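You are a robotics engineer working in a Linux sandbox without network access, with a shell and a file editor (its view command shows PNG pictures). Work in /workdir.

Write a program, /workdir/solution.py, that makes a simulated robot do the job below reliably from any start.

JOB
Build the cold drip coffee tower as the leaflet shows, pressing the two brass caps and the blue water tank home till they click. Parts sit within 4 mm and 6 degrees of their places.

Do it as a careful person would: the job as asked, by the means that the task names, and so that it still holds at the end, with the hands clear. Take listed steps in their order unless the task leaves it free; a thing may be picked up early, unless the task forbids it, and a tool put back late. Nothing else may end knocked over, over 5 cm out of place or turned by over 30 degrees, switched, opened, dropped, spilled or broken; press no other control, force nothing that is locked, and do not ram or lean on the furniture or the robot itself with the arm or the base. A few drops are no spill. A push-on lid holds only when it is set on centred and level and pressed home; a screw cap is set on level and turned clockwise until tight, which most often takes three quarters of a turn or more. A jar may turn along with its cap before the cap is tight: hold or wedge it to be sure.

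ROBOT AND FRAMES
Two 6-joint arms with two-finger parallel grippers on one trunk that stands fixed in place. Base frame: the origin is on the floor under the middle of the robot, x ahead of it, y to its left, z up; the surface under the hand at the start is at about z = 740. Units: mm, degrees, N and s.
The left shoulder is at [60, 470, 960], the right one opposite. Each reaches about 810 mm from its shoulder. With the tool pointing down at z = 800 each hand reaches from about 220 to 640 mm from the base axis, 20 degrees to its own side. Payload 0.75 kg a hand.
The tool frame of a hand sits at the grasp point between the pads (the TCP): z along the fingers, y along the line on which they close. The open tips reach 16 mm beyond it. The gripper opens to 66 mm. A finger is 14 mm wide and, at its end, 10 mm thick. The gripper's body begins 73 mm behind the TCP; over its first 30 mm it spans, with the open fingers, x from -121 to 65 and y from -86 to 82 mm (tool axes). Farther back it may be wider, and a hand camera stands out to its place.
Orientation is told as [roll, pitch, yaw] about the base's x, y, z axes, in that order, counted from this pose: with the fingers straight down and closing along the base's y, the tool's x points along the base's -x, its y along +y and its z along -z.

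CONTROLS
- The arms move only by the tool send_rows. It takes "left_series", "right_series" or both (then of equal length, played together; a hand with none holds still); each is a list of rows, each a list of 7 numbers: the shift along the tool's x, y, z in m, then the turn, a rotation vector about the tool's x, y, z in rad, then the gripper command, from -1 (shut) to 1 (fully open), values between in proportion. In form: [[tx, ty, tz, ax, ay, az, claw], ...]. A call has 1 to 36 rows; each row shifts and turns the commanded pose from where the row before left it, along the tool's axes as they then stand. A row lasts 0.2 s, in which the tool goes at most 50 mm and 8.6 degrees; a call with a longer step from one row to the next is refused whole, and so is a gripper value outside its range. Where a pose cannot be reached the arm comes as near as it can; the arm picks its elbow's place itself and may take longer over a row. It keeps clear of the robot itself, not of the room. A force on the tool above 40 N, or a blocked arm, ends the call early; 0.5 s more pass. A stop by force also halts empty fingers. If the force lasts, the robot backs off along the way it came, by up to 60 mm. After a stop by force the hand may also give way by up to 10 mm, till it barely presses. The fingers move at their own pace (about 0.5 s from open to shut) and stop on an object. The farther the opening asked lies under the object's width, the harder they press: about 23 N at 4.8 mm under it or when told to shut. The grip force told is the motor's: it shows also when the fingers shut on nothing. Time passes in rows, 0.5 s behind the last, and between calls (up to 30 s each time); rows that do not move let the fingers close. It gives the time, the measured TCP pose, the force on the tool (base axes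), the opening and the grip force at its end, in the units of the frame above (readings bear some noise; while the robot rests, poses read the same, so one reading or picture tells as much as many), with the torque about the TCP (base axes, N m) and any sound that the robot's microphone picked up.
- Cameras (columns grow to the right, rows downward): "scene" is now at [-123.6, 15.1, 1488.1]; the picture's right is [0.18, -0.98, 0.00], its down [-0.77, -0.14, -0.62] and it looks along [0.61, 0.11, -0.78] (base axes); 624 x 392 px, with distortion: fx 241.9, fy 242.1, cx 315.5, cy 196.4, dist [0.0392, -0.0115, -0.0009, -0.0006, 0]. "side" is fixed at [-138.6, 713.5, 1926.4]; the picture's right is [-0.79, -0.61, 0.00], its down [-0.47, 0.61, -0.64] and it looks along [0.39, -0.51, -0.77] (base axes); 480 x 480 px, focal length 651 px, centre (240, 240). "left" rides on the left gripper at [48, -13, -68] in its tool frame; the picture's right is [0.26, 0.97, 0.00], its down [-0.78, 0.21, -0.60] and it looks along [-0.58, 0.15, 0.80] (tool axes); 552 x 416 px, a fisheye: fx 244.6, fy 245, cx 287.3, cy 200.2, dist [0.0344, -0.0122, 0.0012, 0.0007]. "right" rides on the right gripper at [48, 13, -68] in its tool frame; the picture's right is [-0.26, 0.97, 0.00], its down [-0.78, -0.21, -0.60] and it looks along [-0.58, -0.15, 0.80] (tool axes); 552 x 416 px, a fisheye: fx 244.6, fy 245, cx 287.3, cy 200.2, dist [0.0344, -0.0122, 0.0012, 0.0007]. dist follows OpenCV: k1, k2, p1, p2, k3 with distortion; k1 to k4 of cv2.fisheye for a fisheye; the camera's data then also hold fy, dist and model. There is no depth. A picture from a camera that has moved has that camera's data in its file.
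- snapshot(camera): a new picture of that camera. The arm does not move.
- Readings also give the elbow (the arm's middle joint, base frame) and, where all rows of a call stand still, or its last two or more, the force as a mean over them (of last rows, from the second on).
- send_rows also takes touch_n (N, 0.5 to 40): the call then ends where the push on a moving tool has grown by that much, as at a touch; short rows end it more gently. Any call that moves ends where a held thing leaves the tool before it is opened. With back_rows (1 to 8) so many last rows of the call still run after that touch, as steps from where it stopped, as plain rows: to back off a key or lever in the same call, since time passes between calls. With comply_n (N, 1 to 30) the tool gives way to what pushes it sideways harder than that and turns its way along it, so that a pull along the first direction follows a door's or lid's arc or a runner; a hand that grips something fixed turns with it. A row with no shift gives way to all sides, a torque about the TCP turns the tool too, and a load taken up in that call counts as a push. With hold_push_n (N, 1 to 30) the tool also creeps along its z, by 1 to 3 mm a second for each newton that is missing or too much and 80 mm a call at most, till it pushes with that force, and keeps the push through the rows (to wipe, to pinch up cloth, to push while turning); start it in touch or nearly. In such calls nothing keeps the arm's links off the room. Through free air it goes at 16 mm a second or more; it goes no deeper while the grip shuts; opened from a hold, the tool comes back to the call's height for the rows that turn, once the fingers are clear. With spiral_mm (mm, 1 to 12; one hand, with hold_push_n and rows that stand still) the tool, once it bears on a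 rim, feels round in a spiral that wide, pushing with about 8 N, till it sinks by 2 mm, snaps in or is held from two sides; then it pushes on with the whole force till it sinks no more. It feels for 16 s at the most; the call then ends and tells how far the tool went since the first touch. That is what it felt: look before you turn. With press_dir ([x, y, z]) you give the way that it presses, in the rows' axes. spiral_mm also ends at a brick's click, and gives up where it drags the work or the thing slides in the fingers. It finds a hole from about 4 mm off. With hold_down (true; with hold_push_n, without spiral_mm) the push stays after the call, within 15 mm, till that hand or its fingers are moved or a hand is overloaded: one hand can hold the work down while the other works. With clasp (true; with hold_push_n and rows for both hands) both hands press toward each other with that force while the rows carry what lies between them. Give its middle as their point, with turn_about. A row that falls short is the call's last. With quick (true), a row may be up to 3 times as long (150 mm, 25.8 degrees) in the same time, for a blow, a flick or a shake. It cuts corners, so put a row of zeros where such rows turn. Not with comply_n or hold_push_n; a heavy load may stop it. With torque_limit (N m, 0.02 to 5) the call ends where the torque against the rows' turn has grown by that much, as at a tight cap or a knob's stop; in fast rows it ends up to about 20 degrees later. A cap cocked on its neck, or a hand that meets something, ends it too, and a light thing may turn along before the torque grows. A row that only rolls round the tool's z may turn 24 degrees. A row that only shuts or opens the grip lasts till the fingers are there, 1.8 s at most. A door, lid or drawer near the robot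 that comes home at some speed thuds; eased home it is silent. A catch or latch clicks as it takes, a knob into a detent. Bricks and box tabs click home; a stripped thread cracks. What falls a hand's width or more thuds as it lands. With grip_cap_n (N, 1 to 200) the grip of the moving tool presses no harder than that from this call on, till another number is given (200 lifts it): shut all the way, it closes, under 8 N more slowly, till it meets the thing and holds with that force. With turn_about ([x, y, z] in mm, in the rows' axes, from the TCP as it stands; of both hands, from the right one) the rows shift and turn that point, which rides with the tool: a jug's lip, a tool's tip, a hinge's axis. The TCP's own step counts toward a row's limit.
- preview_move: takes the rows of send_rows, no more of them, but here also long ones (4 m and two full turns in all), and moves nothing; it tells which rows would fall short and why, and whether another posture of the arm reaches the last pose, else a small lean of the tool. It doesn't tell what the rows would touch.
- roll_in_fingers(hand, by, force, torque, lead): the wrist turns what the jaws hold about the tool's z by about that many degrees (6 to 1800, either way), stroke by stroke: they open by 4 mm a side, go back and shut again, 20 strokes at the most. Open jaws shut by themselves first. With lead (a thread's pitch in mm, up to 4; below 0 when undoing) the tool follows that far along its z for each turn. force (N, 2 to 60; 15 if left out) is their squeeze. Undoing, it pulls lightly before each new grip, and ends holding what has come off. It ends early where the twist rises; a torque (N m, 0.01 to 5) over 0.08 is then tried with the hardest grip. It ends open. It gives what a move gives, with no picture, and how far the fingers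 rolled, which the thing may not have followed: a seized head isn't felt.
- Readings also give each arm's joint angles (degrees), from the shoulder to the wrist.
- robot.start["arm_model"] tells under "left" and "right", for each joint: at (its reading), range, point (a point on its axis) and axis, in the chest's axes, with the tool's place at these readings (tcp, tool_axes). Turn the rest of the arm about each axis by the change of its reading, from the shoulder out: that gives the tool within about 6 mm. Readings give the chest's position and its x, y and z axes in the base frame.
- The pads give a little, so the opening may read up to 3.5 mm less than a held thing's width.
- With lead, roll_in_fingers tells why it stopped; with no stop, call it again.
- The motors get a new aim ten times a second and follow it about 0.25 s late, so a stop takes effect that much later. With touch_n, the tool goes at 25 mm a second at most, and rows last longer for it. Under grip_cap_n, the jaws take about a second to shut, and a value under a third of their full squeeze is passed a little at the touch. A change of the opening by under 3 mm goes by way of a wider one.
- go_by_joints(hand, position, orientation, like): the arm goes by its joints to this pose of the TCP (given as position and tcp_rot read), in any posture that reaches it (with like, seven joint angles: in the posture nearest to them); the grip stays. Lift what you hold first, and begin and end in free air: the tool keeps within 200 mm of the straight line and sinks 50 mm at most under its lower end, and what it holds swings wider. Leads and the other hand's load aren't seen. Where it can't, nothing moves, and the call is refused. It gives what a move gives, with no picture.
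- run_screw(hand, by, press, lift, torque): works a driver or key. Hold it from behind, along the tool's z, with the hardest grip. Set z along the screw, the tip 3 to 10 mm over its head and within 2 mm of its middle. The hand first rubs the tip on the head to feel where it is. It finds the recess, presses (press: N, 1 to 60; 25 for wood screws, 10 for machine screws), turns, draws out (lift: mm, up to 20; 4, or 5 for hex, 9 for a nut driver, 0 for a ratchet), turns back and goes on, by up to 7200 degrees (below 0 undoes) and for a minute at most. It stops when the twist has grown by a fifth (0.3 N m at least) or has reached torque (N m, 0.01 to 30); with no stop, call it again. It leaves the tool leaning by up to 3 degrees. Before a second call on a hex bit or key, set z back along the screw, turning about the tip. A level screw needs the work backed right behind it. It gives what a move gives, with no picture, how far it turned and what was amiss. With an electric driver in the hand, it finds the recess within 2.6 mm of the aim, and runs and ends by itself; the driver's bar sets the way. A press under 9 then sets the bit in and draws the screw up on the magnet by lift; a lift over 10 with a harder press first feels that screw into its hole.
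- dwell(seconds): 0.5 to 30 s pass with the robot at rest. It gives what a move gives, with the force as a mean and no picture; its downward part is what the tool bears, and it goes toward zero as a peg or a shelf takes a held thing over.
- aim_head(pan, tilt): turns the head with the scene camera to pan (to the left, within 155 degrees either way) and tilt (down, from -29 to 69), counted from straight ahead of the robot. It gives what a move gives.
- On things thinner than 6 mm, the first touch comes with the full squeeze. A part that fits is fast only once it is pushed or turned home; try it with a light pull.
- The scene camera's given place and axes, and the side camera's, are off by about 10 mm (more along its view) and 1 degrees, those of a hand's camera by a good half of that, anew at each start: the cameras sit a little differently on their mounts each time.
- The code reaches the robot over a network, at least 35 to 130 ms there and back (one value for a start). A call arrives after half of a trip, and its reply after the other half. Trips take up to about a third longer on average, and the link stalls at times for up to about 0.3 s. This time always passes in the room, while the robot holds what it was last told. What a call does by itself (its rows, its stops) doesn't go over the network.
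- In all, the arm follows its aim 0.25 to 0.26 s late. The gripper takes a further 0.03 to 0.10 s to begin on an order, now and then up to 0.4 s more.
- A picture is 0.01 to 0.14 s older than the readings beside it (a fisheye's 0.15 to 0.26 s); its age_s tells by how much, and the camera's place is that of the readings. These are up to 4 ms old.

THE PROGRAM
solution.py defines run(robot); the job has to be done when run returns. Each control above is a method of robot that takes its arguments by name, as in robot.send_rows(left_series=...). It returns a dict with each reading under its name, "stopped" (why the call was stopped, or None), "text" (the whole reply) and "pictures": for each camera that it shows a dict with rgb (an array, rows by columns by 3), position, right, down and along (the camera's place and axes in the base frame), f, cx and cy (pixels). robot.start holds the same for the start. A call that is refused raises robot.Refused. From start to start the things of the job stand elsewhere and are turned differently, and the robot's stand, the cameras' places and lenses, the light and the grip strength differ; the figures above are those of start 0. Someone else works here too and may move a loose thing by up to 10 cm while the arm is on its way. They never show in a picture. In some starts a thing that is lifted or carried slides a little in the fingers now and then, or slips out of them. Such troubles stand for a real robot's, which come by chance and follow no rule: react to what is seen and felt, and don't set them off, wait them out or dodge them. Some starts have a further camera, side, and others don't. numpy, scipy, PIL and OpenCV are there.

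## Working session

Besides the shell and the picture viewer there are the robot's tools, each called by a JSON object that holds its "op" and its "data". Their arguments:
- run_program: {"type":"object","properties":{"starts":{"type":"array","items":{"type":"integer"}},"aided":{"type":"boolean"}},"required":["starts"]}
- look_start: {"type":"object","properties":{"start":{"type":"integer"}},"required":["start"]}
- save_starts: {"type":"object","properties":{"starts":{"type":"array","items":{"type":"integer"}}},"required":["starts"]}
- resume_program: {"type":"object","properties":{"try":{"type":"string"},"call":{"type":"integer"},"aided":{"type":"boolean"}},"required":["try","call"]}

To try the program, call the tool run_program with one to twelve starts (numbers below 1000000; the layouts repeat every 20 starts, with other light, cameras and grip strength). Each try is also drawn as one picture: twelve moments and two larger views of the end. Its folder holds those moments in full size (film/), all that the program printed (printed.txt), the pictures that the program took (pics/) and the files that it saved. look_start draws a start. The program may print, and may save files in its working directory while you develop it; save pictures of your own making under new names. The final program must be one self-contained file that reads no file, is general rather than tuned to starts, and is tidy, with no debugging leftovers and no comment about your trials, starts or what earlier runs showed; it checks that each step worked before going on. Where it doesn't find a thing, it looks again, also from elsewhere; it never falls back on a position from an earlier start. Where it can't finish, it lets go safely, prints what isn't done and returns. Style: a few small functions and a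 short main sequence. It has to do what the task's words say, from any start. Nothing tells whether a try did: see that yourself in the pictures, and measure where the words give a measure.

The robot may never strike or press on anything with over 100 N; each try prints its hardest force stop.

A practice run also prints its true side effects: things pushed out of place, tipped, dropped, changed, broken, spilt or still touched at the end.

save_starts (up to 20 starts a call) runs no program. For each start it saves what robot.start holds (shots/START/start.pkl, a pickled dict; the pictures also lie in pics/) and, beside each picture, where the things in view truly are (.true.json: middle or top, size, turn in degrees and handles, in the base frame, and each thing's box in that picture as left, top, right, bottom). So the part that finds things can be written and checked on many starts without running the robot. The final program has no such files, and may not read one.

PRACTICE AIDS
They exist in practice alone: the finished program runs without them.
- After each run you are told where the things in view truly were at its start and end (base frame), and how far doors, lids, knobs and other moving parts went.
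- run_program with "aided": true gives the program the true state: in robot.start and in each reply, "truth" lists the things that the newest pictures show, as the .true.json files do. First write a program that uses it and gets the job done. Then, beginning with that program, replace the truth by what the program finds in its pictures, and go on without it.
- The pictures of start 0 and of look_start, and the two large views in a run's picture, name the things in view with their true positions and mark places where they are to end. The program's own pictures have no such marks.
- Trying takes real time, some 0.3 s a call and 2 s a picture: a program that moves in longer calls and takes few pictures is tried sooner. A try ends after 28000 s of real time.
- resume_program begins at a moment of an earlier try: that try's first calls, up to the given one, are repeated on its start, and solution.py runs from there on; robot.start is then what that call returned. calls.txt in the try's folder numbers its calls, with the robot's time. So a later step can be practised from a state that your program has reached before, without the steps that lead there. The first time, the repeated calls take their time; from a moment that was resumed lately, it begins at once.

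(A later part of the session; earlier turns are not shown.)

{"op": "run_program", "data": {"starts": [519,520,521,522,523,524,525,527,528,529,530,531]}}

```text
start 519: the program ran to its end; ended at 1100 s after 666 calls; force stops 0; side effects: none; picture: runs/060_start519/film.png
truly, at the start (base frame, mm): coffee tower base middle [444.0, -105.0, 759.0], turned -89.0 degrees; dark tower post middle [540.0, 239.0, 811.0], turned -88.0 degrees; pale tower post middle [543.0, 123.0, 802.0], turned -88.0 degrees; dark tower post middle [541.0, 181.0, 811.0], turned -88.0 degrees; pale tower post middle [545.0, 65.0, 802.0], turned -88.0 degrees; dark tower shelf middle [476.0, -368.0, 758.0], turned -90.0 degrees; pale tower shelf middle [566.0, -368.0, 758.0], turned -90.0 degrees; small glass beaker middle [321.0, 34.0, 775.0], turned -157.0 degrees; amber coffee funnel middle [637.0, 6.0, 770.0], turned 56.0 degrees; steel filter disc middle [589.0, 343.0, 754.0], turned -9.0 degrees; white drip dish middle [449.0, 73.0, 748.0], turned 130.0 degrees; brass drip nozzle middle [297.0, -491.0, 757.0], turned -175.0 degrees; wooden tank lid middle [666.0, 135.0, 753.0], turned 42.0 degrees; brass post cap middle [542.0, -145.0, 750.0], turned 39.0 degrees; brass post cap middle [583.0, -190.0, 750.0], turned 106.0 degrees; blue water tank middle [314.0, -129.0, 776.0], turned -63.0 degrees
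truly, at the end (base frame, mm): coffee tower base middle [444.0, -105.0, 759.0], turned -89.0 degrees; dark tower post middle [446.0, -177.0, 819.0], turned -24.0 degrees; pale tower post middle [443.0, -33.0, 911.0], turned -117.0 degrees; dark tower post middle [442.0, -33.0, 819.0], turned -89.0 degrees; pale tower post middle [446.0, -177.0, 911.0], turned -29.0 degrees; dark tower shelf middle [444.0, -105.0, 856.0], turned -89.0 degrees; pale tower shelf middle [445.0, -105.0, 945.0], turned -89.0 degrees; small glass beaker middle [445.0, -105.0, 795.0], turned -180.0 degrees; amber coffee funnel middle [444.0, -104.0, 873.0], turned 132.0 degrees; steel filter disc middle [442.0, -105.0, 880.0], turned -94.0 degrees; white drip dish middle [444.0, -105.0, 904.0], turned 83.0 degrees; brass drip nozzle middle [444.0, -104.0, 948.0], turned -134.0 degrees; wooden tank lid middle [444.0, -105.0, 1033.0], turned 44.0 degrees; brass post cap middle [443.0, -33.0, 960.0], turned -21.0 degrees; brass post cap middle [446.0, -177.0, 960.0], turned 100.0 degrees; blue water tank middle [444.0, -104.0, 991.0], turned -76.0 degrees

start 520: the program ran to its end; ended at 1140 s after 611 calls; force stops 0; side effects: none; picture: runs/060_start520/film.png
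truly, at the start (base frame, mm): coffee tower base middle [426.0, -60.0, 759.0], turned -90.0 degrees; dark tower post middle [630.0, 231.0, 811.0], turned -80.0 degrees; pale tower post middle [650.0, 117.0, 802.0], turned -80.0 degrees; dark tower post middle [640.0, 174.0, 811.0], turned -80.0 degrees; pale tower post middle [660.0, 60.0, 802.0], turned -80.0 degrees; dark tower shelf middle [504.0, -348.0, 758.0], turned -90.0 degrees; pale tower shelf middle [594.0, -349.0, 758.0], turned -90.0 degrees; small glass beaker middle [313.0, -184.0, 775.0], turned 157.0 degrees; amber coffee funnel middle [355.0, 420.0, 770.0], turned -51.0 degrees; steel filter disc middle [348.0, 276.0, 754.0], turned -102.0 degrees; white drip dish middle [535.0, 8.0, 748.0], turned 24.0 degrees; brass drip nozzle middle [358.0, -313.0, 753.0], turned 148.0 degrees; wooden tank lid middle [553.0, 127.0, 753.0], turned -175.0 degrees; brass post cap middle [310.0, -64.0, 750.0], turned -24.0 degrees; brass post cap middle [596.0, -111.0, 750.0], turned 174.0 degrees; blue water tank middle [272.0, -365.0, 768.0], turned -112.0 degrees
truly, at the end (base frame, mm): coffee tower base middle [426.0, -60.0, 759.0], turned -90.0 degrees; dark tower post middle [426.0, 12.0, 819.0], turned -97.0 degrees; pale tower post middle [426.0, 12.0, 911.0], turned -101.0 degrees; dark tower post middle [426.0, -132.0, 819.0], turned -121.0 degrees; pale tower post middle [426.0, -132.0, 911.0], turned -102.0 degrees; dark tower shelf middle [426.0, -60.0, 856.0], turned -90.0 degrees; pale tower shelf middle [426.0, -59.0, 945.0], turned -90.0 degrees; small glass beaker middle [427.0, -60.0, 795.0], turned 158.0 degrees; amber coffee funnel middle [427.0, -61.0, 873.0], turned -180.0 degrees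; steel filter disc middle [428.0, -61.0, 880.0], turned 146.0 degrees; white drip dish middle [427.0, -61.0, 904.0], turned 60.0 degrees; brass drip nozzle middle [427.0, -59.0, 948.0], turned 78.0 degrees; wooden tank lid middle [427.0, -59.0, 1033.0], turned 141.0 degrees; brass post cap middle [426.0, 12.0, 960.0], turned -15.0 degrees; brass post cap middle [426.0, -132.0, 960.0], turned 170.0 degrees; blue water tank middle [427.0, -59.0, 991.0], turned 48.0 degrees
funnel: it is not where it was

start 521: the program ran to its end; ended at 978 s after 603 calls; force stops 0; side effects: none; picture: runs/060_start521/film.png
truly, at the start (base frame, mm): coffee tower base middle [369.0, 48.0, 759.0], turned -89.0 degrees; dark tower post middle [684.0, 285.0, 811.0], turned -115.0 degrees; pale tower post middle [635.0, 179.0, 802.0], turned -115.0 degrees; dark tower post middle [660.0, 232.0, 811.0], turned -115.0 degrees; pale tower post middle [611.0, 127.0, 802.0], turned -115.0 degrees; dark tower shelf middle [472.0, -329.0, 758.0], turned -85.0 degrees; pale tower shelf middle [562.0, -321.0, 758.0], turned -85.0 degrees; small glass beaker middle [395.0, -154.0, 775.0], turned -90.0 degrees; amber coffee funnel middle [586.0, 22.0, 770.0], turned 172.0 degrees; steel filter disc middle [379.0, 245.0, 754.0], turned -4.0 degrees; white drip dish middle [314.0, -152.0, 748.0], turned -92.0 degrees; brass drip nozzle middle [502.0, -97.0, 757.0], turned 140.0 degrees; wooden tank lid middle [482.0, 254.0, 753.0], turned 80.0 degrees; brass post cap middle [530.0, 79.0, 750.0], turned 172.0 degrees; brass post cap middle [493.0, -153.0, 750.0], turned 77.0 degrees; blue water tank middle [287.0, -288.0, 776.0], turned -41.0 degrees
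truly, at the end (base frame, mm): coffee tower base middle [369.0, 48.0, 759.0], turned -89.0 degrees; dark tower post middle [367.0, 120.0, 819.0], turned 162.0 degrees; pale tower post middle [367.0, 120.0, 911.0], turned -108.0 degrees; dark tower post middle [370.0, -24.0, 819.0], turned -145.0 degrees; pale tower post middle [370.0, -24.0, 911.0], turned -147.0 degrees; dark tower shelf middle [369.0, 48.0, 856.0], turned -89.0 degrees; pale tower shelf middle [368.0, 48.0, 945.0], turned -89.0 degrees; small glass beaker middle [368.0, 49.0, 795.0], turned -69.0 degrees; amber coffee funnel middle [368.0, 48.0, 873.0], turned 143.0 degrees; steel filter disc middle [366.0, 48.0, 880.0], turned -24.0 degrees; white drip dish middle [367.0, 48.0, 904.0], turned -70.0 degrees; brass drip nozzle middle [368.0, 47.0, 948.0], turned 178.0 degrees; wooden tank lid middle [369.0, 48.0, 1033.0], turned 53.0 degrees; brass post cap middle [367.0, 120.0, 960.0], turned -164.0 degrees; brass post cap middle [370.0, -24.0, 960.0], turned 90.0 degrees; blue water tank middle [368.0, 47.0, 991.0], turned 94.0 degrees

start 522: the program ran to its end; ended at 1146 s after 744 calls; force stops 0; side effects: none; picture: runs/060_start522/film.png
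truly, at the start (base frame, mm): coffee tower base middle [536.0, -26.0, 759.0], turned 87.0 degrees; dark tower post middle [664.0, 318.0, 811.0], turned -90.0 degrees; pale tower post middle [663.0, 202.0, 802.0], turned -90.0 degrees; dark tower post middle [663.0, 260.0, 811.0], turned -90.0 degrees; pale tower post middle [662.0, 144.0, 802.0], turned -90.0 degrees; dark tower shelf middle [480.0, -346.0, 758.0], turned -87.0 degrees; pale tower shelf middle [570.0, -341.0, 758.0], turned -87.0 degrees; small glass beaker middle [429.0, 243.0, 775.0], turned -88.0 degrees; amber coffee funnel middle [509.0, 401.0, 770.0], turned 64.0 degrees; steel filter disc middle [413.0, 78.0, 754.0], turned 26.0 degrees; white drip dish middle [407.0, -49.0, 748.0], turned -135.0 degrees; brass drip nozzle middle [304.0, -147.0, 757.0], turned -41.0 degrees; wooden tank lid middle [325.0, 264.0, 753.0], turned -134.0 degrees; brass post cap middle [421.0, -189.0, 750.0], turned -24.0 degrees; brass post cap middle [325.0, -378.0, 750.0], turned 104.0 degrees; blue water tank middle [287.0, -66.0, 776.0], turned -26.0 degrees
truly, at the end (base frame, mm): coffee tower base middle [536.0, -26.0, 759.0], turned 87.0 degrees; dark tower post middle [532.0, -98.0, 819.0], turned 164.0 degrees; pale tower post middle [532.0, -99.0, 911.0], turned -61.0 degrees; dark tower post middle [540.0, 45.0, 819.0], turned -94.0 degrees; pale tower post middle [540.0, 45.0, 911.0], turned -106.0 degrees; dark tower shelf middle [537.0, -26.0, 856.0], turned -93.0 degrees; pale tower shelf middle [537.0, -27.0, 945.0], turned -93.0 degrees; small glass beaker middle [536.0, -28.0, 795.0], turned -21.0 degrees; amber coffee funnel middle [538.0, -27.0, 873.0], turned 121.0 degrees; steel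 filter disc middle [539.0, -26.0, 880.0], turned 7.0 degrees; white drip dish middle [538.0, -26.0, 904.0], turned 168.0 degrees; brass drip nozzle middle [536.0, -27.0, 948.0], turned -139.0 degrees; wooden tank lid middle [536.0, -28.0, 1033.0], turned -39.0 degrees; brass post cap middle [532.0, -99.0, 960.0], turned -43.0 degrees; brass post cap middle [540.0, 45.0, 960.0], turned -159.0 degrees; blue water tank middle [536.0, -27.0, 991.0], turned -139.0 degrees
dark post: the hand has no room there

start 523: the program ran to its end; ended at 1181 s after 685 calls; force stops 0; side effects: none; picture: runs/060_start523/film.png
truly, at the start (base frame, mm): coffee tower base middle [431.0, -85.0, 759.0], turned 108.0 degrees; dark tower post middle [579.0, 371.0, 811.0], turned -119.0 degrees; pale tower post middle [523.0, 269.0, 802.0], turned -119.0 degrees; dark tower post middle [551.0, 320.0, 811.0], turned -119.0 degrees; pale tower post middle [496.0, 218.0, 802.0], turned -119.0 degrees; dark tower shelf middle [469.0, -317.0, 758.0], turned -96.0 degrees; pale tower shelf middle [558.0, -326.0, 758.0], turned -96.0 degrees; small glass beaker middle [482.0, 103.0, 775.0], turned 5.0 degrees; amber coffee funnel middle [340.0, 415.0, 770.0], turned -98.0 degrees; steel filter disc middle [312.0, 279.0, 754.0], turned -18.0 degrees; white drip dish middle [386.0, 276.0, 748.0], turned 95.0 degrees; brass drip nozzle middle [291.0, 4.0, 757.0], turned 1.0 degrees; wooden tank lid middle [333.0, 170.0, 753.0], turned 106.0 degrees; brass post cap middle [588.0, -44.0, 750.0], turned 158.0 degrees; brass post cap middle [595.0, -92.0, 750.0], turned 96.0 degrees; blue water tank middle [365.0, -487.0, 776.0], turned -175.0 degrees
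truly, at the end (base frame, mm): coffee tower base middle [431.0, -85.0, 759.0], turned 108.0 degrees; dark tower post middle [409.0, -17.0, 819.0], turned -100.0 degrees; pale tower post middle [409.0, -17.0, 911.0], turned -107.0 degrees; dark tower post middle [454.0, -154.0, 819.0], turned -65.0 degrees; pale tower post middle [453.0, -154.0, 911.0], turned -38.0 degrees; dark tower shelf middle [432.0, -86.0, 856.0], turned -72.0 degrees; pale tower shelf middle [431.0, -86.0, 945.0], turned -72.0 degrees; small glass beaker middle [430.0, -86.0, 795.0], turned -32.0 degrees; amber coffee funnel middle [432.0, -86.0, 873.0], turned -42.0 degrees; steel filter disc middle [432.0, -86.0, 880.0], turned 58.0 degrees; white drip dish middle [433.0, -86.0, 904.0], turned 170.0 degrees; brass drip nozzle middle [430.0, -86.0, 948.0], turned -4.0 degrees; wooden tank lid middle [432.0, -86.0, 1033.0], turned 86.0 degrees; brass post cap middle [409.0, -17.0, 960.0], turned 176.0 degrees; brass post cap middle [453.0, -154.0, 960.0], turned 75.0 degrees; blue water tank middle [430.0, -86.0, 991.0], turned -115.0 degrees
dark shelf: stopped in row 2 (right hand): the held thing left the tool; the commanded pose is now the measured one

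start 524: the program ran to its end; ended at 1241 s after 710 calls; force stops 0; side effects: none; picture: runs/060_start524/film.png
truly, at the start (base frame, mm): coffee tower base middle [452.0, -145.0, 759.0], turned -23.0 degrees; dark tower post middle [622.0, 316.0, 811.0], turned -92.0 degrees; pale tower post middle [619.0, 200.0, 802.0], turned -92.0 degrees; dark tower post middle [621.0, 258.0, 811.0], turned -92.0 degrees; pale tower post middle [617.0, 142.0, 802.0], turned -92.0 degrees; dark tower shelf middle [498.0, -365.0, 758.0], turned -97.0 degrees; pale tower shelf middle [588.0, -376.0, 758.0], turned -97.0 degrees; small glass beaker middle [355.0, 316.0, 775.0], turned -78.0 degrees; amber coffee funnel middle [440.0, 261.0, 770.0], turned -170.0 degrees; steel filter disc middle [483.0, 65.0, 754.0], turned 10.0 degrees; white drip dish middle [634.0, -44.0, 748.0], turned 25.0 degrees; brass drip nozzle middle [305.0, -307.0, 757.0], turned -115.0 degrees; wooden tank lid middle [421.0, 159.0, 753.0], turned -180.0 degrees; brass post cap middle [307.0, -373.0, 750.0], turned 45.0 degrees; brass post cap middle [333.0, -13.0, 750.0], turned -130.0 degrees; blue water tank middle [284.0, -468.0, 768.0], turned 107.0 degrees
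truly, at the end (base frame, mm): coffee tower base middle [452.0, -145.0, 759.0], turned -23.0 degrees; dark tower post middle [518.0, -173.0, 819.0], turned -104.0 degrees; pale tower post middle [519.0, -173.0, 911.0], turned -121.0 degrees; dark tower post middle [386.0, -117.0, 819.0], turned -114.0 degrees; pale tower post middle [386.0, -117.0, 911.0], turned -126.0 degrees; dark tower shelf middle [452.0, -145.0, 856.0], turned 157.0 degrees; pale tower shelf middle [452.0, -145.0, 945.0], turned 157.0 degrees; small glass beaker middle [453.0, -145.0, 795.0], turned 155.0 degrees; amber coffee funnel middle [451.0, -144.0, 873.0], turned 122.0 degrees; steel filter disc middle [451.0, -144.0, 880.0], turned -6.0 degrees; white drip dish middle [451.0, -143.0, 904.0], turned 24.0 degrees; brass drip nozzle middle [452.0, -145.0, 948.0], turned -101.0 degrees; wooden tank lid middle [452.0, -146.0, 1033.0], turned 156.0 degrees; brass post cap middle [386.0, -117.0, 960.0], turned 51.0 degrees; brass post cap middle [519.0, -173.0, 960.0], turned -156.0 degrees; blue water tank middle [452.0, -145.0, 991.0], turned 57.0 degrees
funnel: stopped in row 12 (left hand): the held thing left the tool; the commanded pose is now the measured one

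start 525: the program ran to its end; ended at 1398 s after 809 calls; force stops 0; side effects: none; picture: runs/060_start525/film.png
truly, at the start (base frame, mm): coffee tower base middle [481.0, -160.0, 759.0], turned 177.0 degrees; dark tower post middle [692.0, 314.0, 811.0], turned -119.0 degrees; pale tower post middle [636.0, 212.0, 802.0], turned -119.0 degrees; dark tower post middle [664.0, 263.0, 811.0], turned -119.0 degrees; pale tower post middle [608.0, 161.0, 802.0], turned -119.0 degrees; dark tower shelf middle [496.0, -399.0, 758.0], turned -79.0 degrees; pale tower shelf middle [585.0, -381.0, 758.0], turned -79.0 degrees; small glass beaker middle [642.0, 23.0, 775.0], turned -4.0 degrees; amber coffee funnel middle [384.0, 60.0, 770.0], turned 152.0 degrees; steel filter disc middle [401.0, 212.0, 754.0], turned -42.0 degrees; white drip dish middle [488.0, 75.0, 748.0], turned 22.0 degrees; brass drip nozzle middle [307.0, -277.0, 757.0], turned -122.0 degrees; wooden tank lid middle [464.0, 298.0, 753.0], turned 67.0 degrees; brass post cap middle [318.0, -137.0, 750.0], turned 56.0 degrees; brass post cap middle [412.0, -13.0, 750.0], turned 51.0 degrees; blue water tank middle [349.0, -477.0, 776.0], turned 12.0 degrees
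truly, at the end (base frame, mm): coffee tower base middle [481.0, -160.0, 759.0], turned 177.0 degrees; dark tower post middle [553.0, -163.0, 819.0], turned -178.0 degrees; pale tower post middle [409.0, -156.0, 911.0], turned 152.0 degrees; dark tower post middle [409.0, -156.0, 819.0], turned -115.0 degrees; pale tower post middle [553.0, -163.0, 911.0], turned 144.0 degrees; dark tower shelf middle [481.0, -160.0, 856.0], turned -3.0 degrees; pale tower shelf middle [481.0, -160.0, 945.0], turned -3.0 degrees; small glass beaker middle [481.0, -160.0, 795.0], turned -37.0 degrees; amber coffee funnel middle [482.0, -159.0, 873.0], turned 135.0 degrees; steel filter disc middle [481.0, -160.0, 880.0], turned -89.0 degrees; white drip dish middle [483.0, -158.0, 904.0], turned -1.0 degrees; brass drip nozzle middle [481.0, -160.0, 948.0], turned -121.0 degrees; wooden tank lid middle [481.0, -159.0, 1033.0], turned -4.0 degrees; brass post cap middle [409.0, -156.0, 960.0], turned 67.0 degrees; brass post cap middle [553.0, -163.0, 960.0], turned 36.0 degrees; blue water tank middle [481.0, -160.0, 991.0], turned 56.0 degrees
lid: it is not where it was

start 527: the program ran to its end; ended at 1117 s after 701 calls; force stops 0; side effects: none; picture: runs/060_start527/film.png
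truly, at the start (base frame, mm): coffee tower base middle [457.0, -102.0, 759.0], turned -162.0 degrees; dark tower post middle [485.0, 223.0, 811.0], turned -125.0 degrees; pale tower post middle [419.0, 128.0, 802.0], turned -125.0 degrees; dark tower post middle [452.0, 175.0, 811.0], turned -125.0 degrees; pale tower post middle [386.0, 80.0, 802.0], turned -125.0 degrees; dark tower shelf middle [496.0, -371.0, 758.0], turned -92.0 degrees; pale tower shelf middle [586.0, -374.0, 758.0], turned -92.0 degrees; small glass beaker middle [598.0, 172.0, 775.0], turned -78.0 degrees; amber coffee funnel middle [296.0, -33.0, 770.0], turned 93.0 degrees; steel filter disc middle [578.0, 358.0, 754.0], turned 108.0 degrees; white drip dish middle [638.0, 61.0, 748.0], turned -53.0 degrees; brass drip nozzle middle [302.0, -421.0, 757.0], turned -179.0 degrees; wooden tank lid middle [410.0, 324.0, 753.0], turned 91.0 degrees; brass post cap middle [427.0, 11.0, 750.0], turned 162.0 degrees; brass post cap middle [558.0, 55.0, 750.0], turned 35.0 degrees; blue water tank middle [391.0, -484.0, 776.0], turned 73.0 degrees
truly, at the end (base frame, mm): coffee tower base middle [457.0, -102.0, 759.0], turned -162.0 degrees; dark tower post middle [389.0, -125.0, 819.0], turned -92.0 degrees; pale tower post middle [526.0, -80.0, 911.0], turned -147.0 degrees; dark tower post middle [526.0, -80.0, 819.0], turned -54.0 degrees; pale tower post middle [388.0, -125.0, 911.0], turned -130.0 degrees; dark tower shelf middle [457.0, -103.0, 856.0], turned -162.0 degrees; pale tower shelf middle [457.0, -102.0, 945.0], turned -162.0 degrees; small glass beaker middle [458.0, -103.0, 795.0], turned -39.0 degrees; amber coffee funnel middle [458.0, -103.0, 873.0], turned 49.0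 degrees; steel filter disc middle [459.0, -105.0, 880.0], turned 10.0 degrees; white drip dish middle [458.0, -104.0, 904.0], turned -77.0 degrees; brass drip nozzle middle [458.0, -101.0, 948.0], turned -152.0 degrees; wooden tank lid middle [458.0, -102.0, 1033.0], turned -179.0 degrees; brass post cap middle [388.0, -125.0, 960.0], turned -127.0 degrees; brass post cap middle [526.0, -80.0, 960.0], turned 65.0 degrees; blue water tank middle [458.0, -101.0, 991.0], turned 116.0 degrees

start 528: the program ran to its end; ended at 1055 s after 622 calls; force stops 0; side effects: none; picture: runs/060_start528/film.png
truly, at the start (base frame, mm): coffee tower base middle [420.0, -103.0, 759.0], turned 82.0 degrees; dark tower post middle [616.0, 314.0, 811.0], turned -74.0 degrees; pale tower post middle [648.0, 202.0, 802.0], turned -74.0 degrees; dark tower post middle [632.0, 258.0, 811.0], turned -74.0 degrees; pale tower post middle [663.0, 146.0, 802.0], turned -74.0 degrees; dark tower shelf middle [485.0, -367.0, 758.0], turned -96.0 degrees; pale tower shelf middle [575.0, -376.0, 758.0], turned -96.0 degrees; small glass beaker middle [365.0, 147.0, 775.0], turned 152.0 degrees; amber coffee funnel middle [397.0, 331.0, 770.0], turned 145.0 degrees; steel filter disc middle [377.0, 55.0, 754.0], turned 123.0 degrees; white drip dish middle [465.0, 206.0, 748.0], turned -13.0 degrees; brass drip nozzle middle [309.0, -119.0, 757.0], turned 59.0 degrees; wooden tank lid middle [561.0, 46.0, 753.0], turned 178.0 degrees; brass post cap middle [341.0, -488.0, 750.0], turned -37.0 degrees; brass post cap middle [564.0, -28.0, 750.0], turned 150.0 degrees; blue water tank middle [291.0, -296.0, 776.0], turned -40.0 degrees
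truly, at the end (base frame, mm): coffee tower base middle [420.0, -103.0, 759.0], turned 82.0 degrees; dark tower post middle [431.0, -32.0, 819.0], turned -106.0 degrees; pale tower post middle [431.0, -32.0, 911.0], turned -100.0 degrees; dark tower post middle [410.0, -175.0, 819.0], turned -56.0 degrees; pale tower post middle [410.0, -175.0, 911.0], turned -135.0 degrees; dark tower shelf middle [420.0, -103.0, 856.0], turned -98.0 degrees; pale tower shelf middle [420.0, -104.0, 945.0], turned -98.0 degrees; small glass beaker middle [421.0, -103.0, 795.0], turned 83.0 degrees; amber coffee funnel middle [421.0, -104.0, 873.0], turned 6.0 degrees; steel filter disc middle [420.0, -104.0, 880.0], turned 154.0 degrees; white drip dish middle [421.0, -104.0, 904.0], turned -135.0 degrees; brass drip nozzle middle [420.0, -104.0, 948.0], turned -44.0 degrees; wooden tank lid middle [420.0, -103.0, 1033.0], turned -168.0 degrees; brass post cap middle [431.0, -32.0, 960.0], turned 91.0 degrees; brass post cap middle [410.0, -175.0, 960.0], turned 42.0 degrees; blue water tank middle [420.0, -104.0, 991.0], turned -37.0 degrees

start 529: the program ran to its end; ended at 992 s after 600 calls; force stops 0; side effects: none; picture: runs/060_start529/film.png
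truly, at the start (base frame, mm): coffee tower base middle [473.0, -77.0, 759.0], turned -179.0 degrees; dark tower post middle [384.0, 205.0, 811.0], turned -89.0 degrees; pale tower post middle [387.0, 89.0, 802.0], turned -89.0 degrees; dark tower post middle [386.0, 147.0, 811.0], turned -89.0 degrees; pale tower post middle [389.0, 31.0, 802.0], turned -89.0 degrees; dark tower shelf middle [457.0, -480.0, 758.0], turned -97.0 degrees; pale tower shelf middle [546.0, -490.0, 758.0], turned -97.0 degrees; small glass beaker middle [283.0, 196.0, 775.0], turned 116.0 degrees; amber coffee funnel middle [306.0, 54.0, 770.0], turned -128.0 degrees; steel filter disc middle [437.0, 328.0, 754.0], turned -37.0 degrees; white drip dish middle [616.0, 188.0, 748.0], turned -97.0 degrees; brass drip nozzle middle [533.0, -222.0, 757.0], turned 171.0 degrees; wooden tank lid middle [264.0, -69.0, 753.0], turned 73.0 degrees; brass post cap middle [295.0, -181.0, 750.0], turned 147.0 degrees; brass post cap middle [402.0, -335.0, 750.0], turned 92.0 degrees; blue water tank middle [428.0, -264.0, 776.0], turned -16.0 degrees
truly, at the end (base frame, mm): coffee tower base middle [473.0, -77.0, 759.0], turned -179.0 degrees; dark tower post middle [545.0, -76.0, 819.0], turned 6.0 degrees; pale tower post middle [401.0, -78.0, 911.0], turned -112.0 degrees; dark tower post middle [401.0, -78.0, 819.0], turned -88.0 degrees; pale tower post middle [545.0, -76.0, 911.0], turned -79.0 degrees; dark tower shelf middle [474.0, -76.0, 856.0], turned -179.0 degrees; pale tower shelf middle [474.0, -77.0, 945.0], turned 0.0 degrees; small glass beaker middle [473.0, -78.0, 795.0], turned -13.0 degrees; amber coffee funnel middle [475.0, -76.0, 873.0], turned -132.0 degrees; steel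 filter disc middle [475.0, -78.0, 880.0], turned 126.0 degrees; white drip dish middle [476.0, -77.0, 904.0], turned -143.0 degrees; brass drip nozzle middle [474.0, -76.0, 948.0], turned 114.0 degrees; wooden tank lid middle [473.0, -75.0, 1033.0], turned 2.0 degrees; brass post cap middle [545.0, -76.0, 960.0], turned 43.0 degrees; brass post cap middle [401.0, -78.0, 960.0], turned 99.0 degrees; blue water tank middle [474.0, -76.0, 991.0], turned -7.0 degrees

start 530: the program ran to its end; ended at 927 s after 568 calls; force stops 0; side effects: none; picture: runs/060_start530/film.png
truly, at the start (base frame, mm): coffee tower base middle [384.0, -84.0, 759.0], turned 34.0 degrees; dark tower post middle [570.0, 326.0, 811.0], turned -90.0 degrees; pale tower post middle [570.0, 210.0, 802.0], turned -90.0 degrees; dark tower post middle [570.0, 268.0, 811.0], turned -90.0 degrees; pale tower post middle [570.0, 152.0, 802.0], turned -90.0 degrees; dark tower shelf middle [503.0, -358.0, 758.0], turned -89.0 degrees; pale tower shelf middle [593.0, -357.0, 758.0], turned -89.0 degrees; small glass beaker middle [379.0, 316.0, 775.0], turned 123.0 degrees; amber coffee funnel middle [365.0, 129.0, 770.0], turned -30.0 degrees; steel filter disc middle [451.0, 99.0, 754.0], turned -20.0 degrees; white drip dish middle [547.0, 81.0, 748.0], turned 88.0 degrees; brass drip nozzle middle [485.0, -225.0, 757.0], turned 165.0 degrees; wooden tank lid middle [676.0, 200.0, 753.0], turned 129.0 degrees; brass post cap middle [564.0, -11.0, 750.0], turned -91.0 degrees; brass post cap middle [350.0, -224.0, 750.0], turned 23.0 degrees; blue water tank middle [329.0, -361.0, 776.0], turned 105.0 degrees
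truly, at the end (base frame, mm): coffee tower base middle [384.0, -84.0, 759.0], turned 34.0 degrees; dark tower post middle [324.0, -125.0, 819.0], turned -107.0 degrees; pale tower post middle [324.0, -124.0, 911.0], turned -127.0 degrees; dark tower post middle [443.0, -44.0, 819.0], turned -144.0 degrees; pale tower post middle [443.0, -44.0, 911.0], turned -114.0 degrees; dark tower shelf middle [384.0, -84.0, 856.0], turned -146.0 degrees; pale tower shelf middle [383.0, -84.0, 945.0], turned -146.0 degrees; small glass beaker middle [384.0, -84.0, 795.0], turned 157.0 degrees; amber coffee funnel middle [384.0, -85.0, 873.0], turned -45.0 degrees; steel filter disc middle [383.0, -84.0, 880.0], turned -22.0 degrees; white drip dish middle [383.0, -84.0, 904.0], turned 13.0 degrees; brass drip nozzle middle [382.0, -84.0, 948.0], turned -177.0 degrees; wooden tank lid middle [382.0, -85.0, 1033.0], turned 110.0 degrees; brass post cap middle [443.0, -44.0, 960.0], turned -93.0 degrees; brass post cap middle [324.0, -124.0, 960.0], turned 64.0 degrees; blue water tank middle [382.0, -84.0, 991.0], turned 136.0 degrees

start 531: the program ran to its end; ended at 1018 s after 608 calls; force stops 0; side effects: none; picture: runs/060_start531/film.png
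truly, at the start (base frame, mm): coffee tower base middle [431.0, -59.0, 759.0], turned 176.0 degrees; dark tower post middle [666.0, 286.0, 811.0], turned -106.0 degrees; pale tower post middle [634.0, 174.0, 802.0], turned -106.0 degrees; dark tower post middle [650.0, 230.0, 811.0], turned -106.0 degrees; pale tower post middle [618.0, 119.0, 802.0], turned -106.0 degrees; dark tower shelf middle [538.0, -414.0, 758.0], turned -90.0 degrees; pale tower shelf middle [628.0, -415.0, 758.0], turned -90.0 degrees; small glass beaker middle [618.0, -138.0, 775.0], turned 136.0 degrees; amber coffee funnel middle [392.0, 388.0, 770.0], turned 90.0 degrees; steel filter disc middle [483.0, 352.0, 754.0], turned 35.0 degrees; white drip dish middle [592.0, -13.0, 748.0], turned -21.0 degrees; brass drip nozzle middle [450.0, -249.0, 757.0], turned -76.0 degrees; wooden tank lid middle [470.0, 184.0, 753.0], turned 73.0 degrees; brass post cap middle [402.0, -183.0, 750.0], turned 104.0 degrees; brass post cap middle [451.0, -169.0, 750.0], turned -67.0 degrees; blue water tank middle [628.0, -228.0, 776.0], turned -101.0 degrees
truly, at the end (base frame, mm): coffee tower base middle [431.0, -59.0, 759.0], turned 176.0 degrees; dark tower post middle [503.0, -64.0, 819.0], turned -110.0 degrees; pale tower post middle [503.0, -64.0, 911.0], turned -102.0 degrees; dark tower post middle [359.0, -54.0, 819.0], turned -101.0 degrees; pale tower post middle [359.0, -53.0, 911.0], turned -115.0 degrees; dark tower shelf middle [431.0, -59.0, 856.0], turned 175.0 degrees; pale tower shelf middle [432.0, -59.0, 945.0], turned 176.0 degrees; small glass beaker middle [432.0, -59.0, 795.0], turned -161.0 degrees; amber coffee funnel middle [430.0, -59.0, 873.0], turned 129.0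 degrees; steel filter disc middle [428.0, -59.0, 880.0], turned 63.0 degrees; white drip dish middle [430.0, -60.0, 904.0], turned 34.0 degrees; brass drip nozzle middle [432.0, -59.0, 948.0], turned -105.0 degrees; wooden tank lid middle [431.0, -60.0, 1033.0], turned 143.0 degrees; brass post cap middle [359.0, -53.0, 960.0], turned 143.0 degrees; brass post cap middle [503.0, -64.0, 960.0], turned -61.0 degrees; blue water tank middle [432.0, -59.0, 991.0], turned -78.0 degrees
```

```bash
cd /workdir && cmp solution.py cand_060.py && cp cand_060.py good_060.py; ls runs/060_start523 runs/060_start523/film | head -30; head -3 runs/060_start523/calls.txt | cut -c1-200; for d in runs/060*; do echo $d snap $(grep -c -i snap[^s] $d/calls.txt) : $(cat $d/printed.txt | cut -c1-60 | tr '\n' '|'); done; python3 - <<'E'
from PIL import Image
print(Image.open('/workdir/runs/060_start523/film.png').size)
E
```

```text
runs/060_start523:
calls.txt
film
film.png
pics
printed.txt
solution.py

runs/060_start523/film:
00_0s.png
01_41s.png
02_96s.png
03_126s.png
04_186s.png
05_265s.png
06_382s.png
07_541s.png
08_745s.png
09_874s.png
10_1034s.png
11_1181s.png
1 1.3 s go_by_joints
2 5.3 s send_rows
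3 6.2 s go_by_joints
runs/060_start519 snap 0 :
runs/060_start520 snap 0 : funnel: it is not where it was|
runs/060_start521 snap 0 :
runs/060_start522 snap 0 : dark post: the hand has no room there|
runs/060_start523 snap 0 : dark shelf: stopped in row 2 (right hand): the held thing le|
runs/060_start524 snap 0 : funnel: stopped in row 12 (left hand): the held thing left t|
runs/060_start525 snap 0 : lid: it is not where it was|
runs/060_start527 snap 0 :
runs/060_start528 snap 0 :
runs/060_start529 snap 0 :
runs/060_start530 snap 0 :
runs/060_start531 snap 0 :
(1280, 1000)
```

View /workdir/runs/060_start523/film.png

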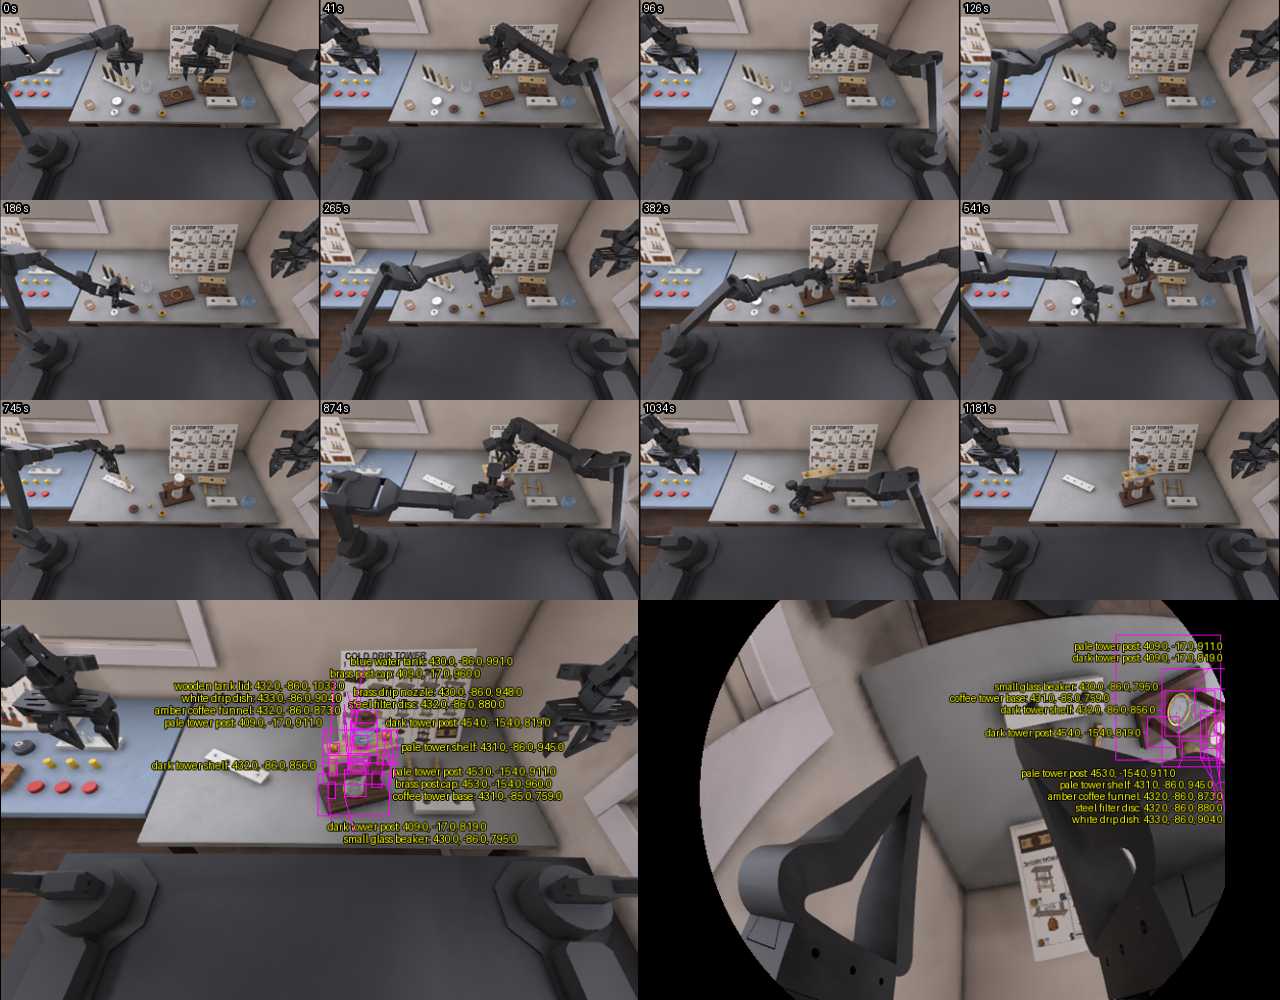

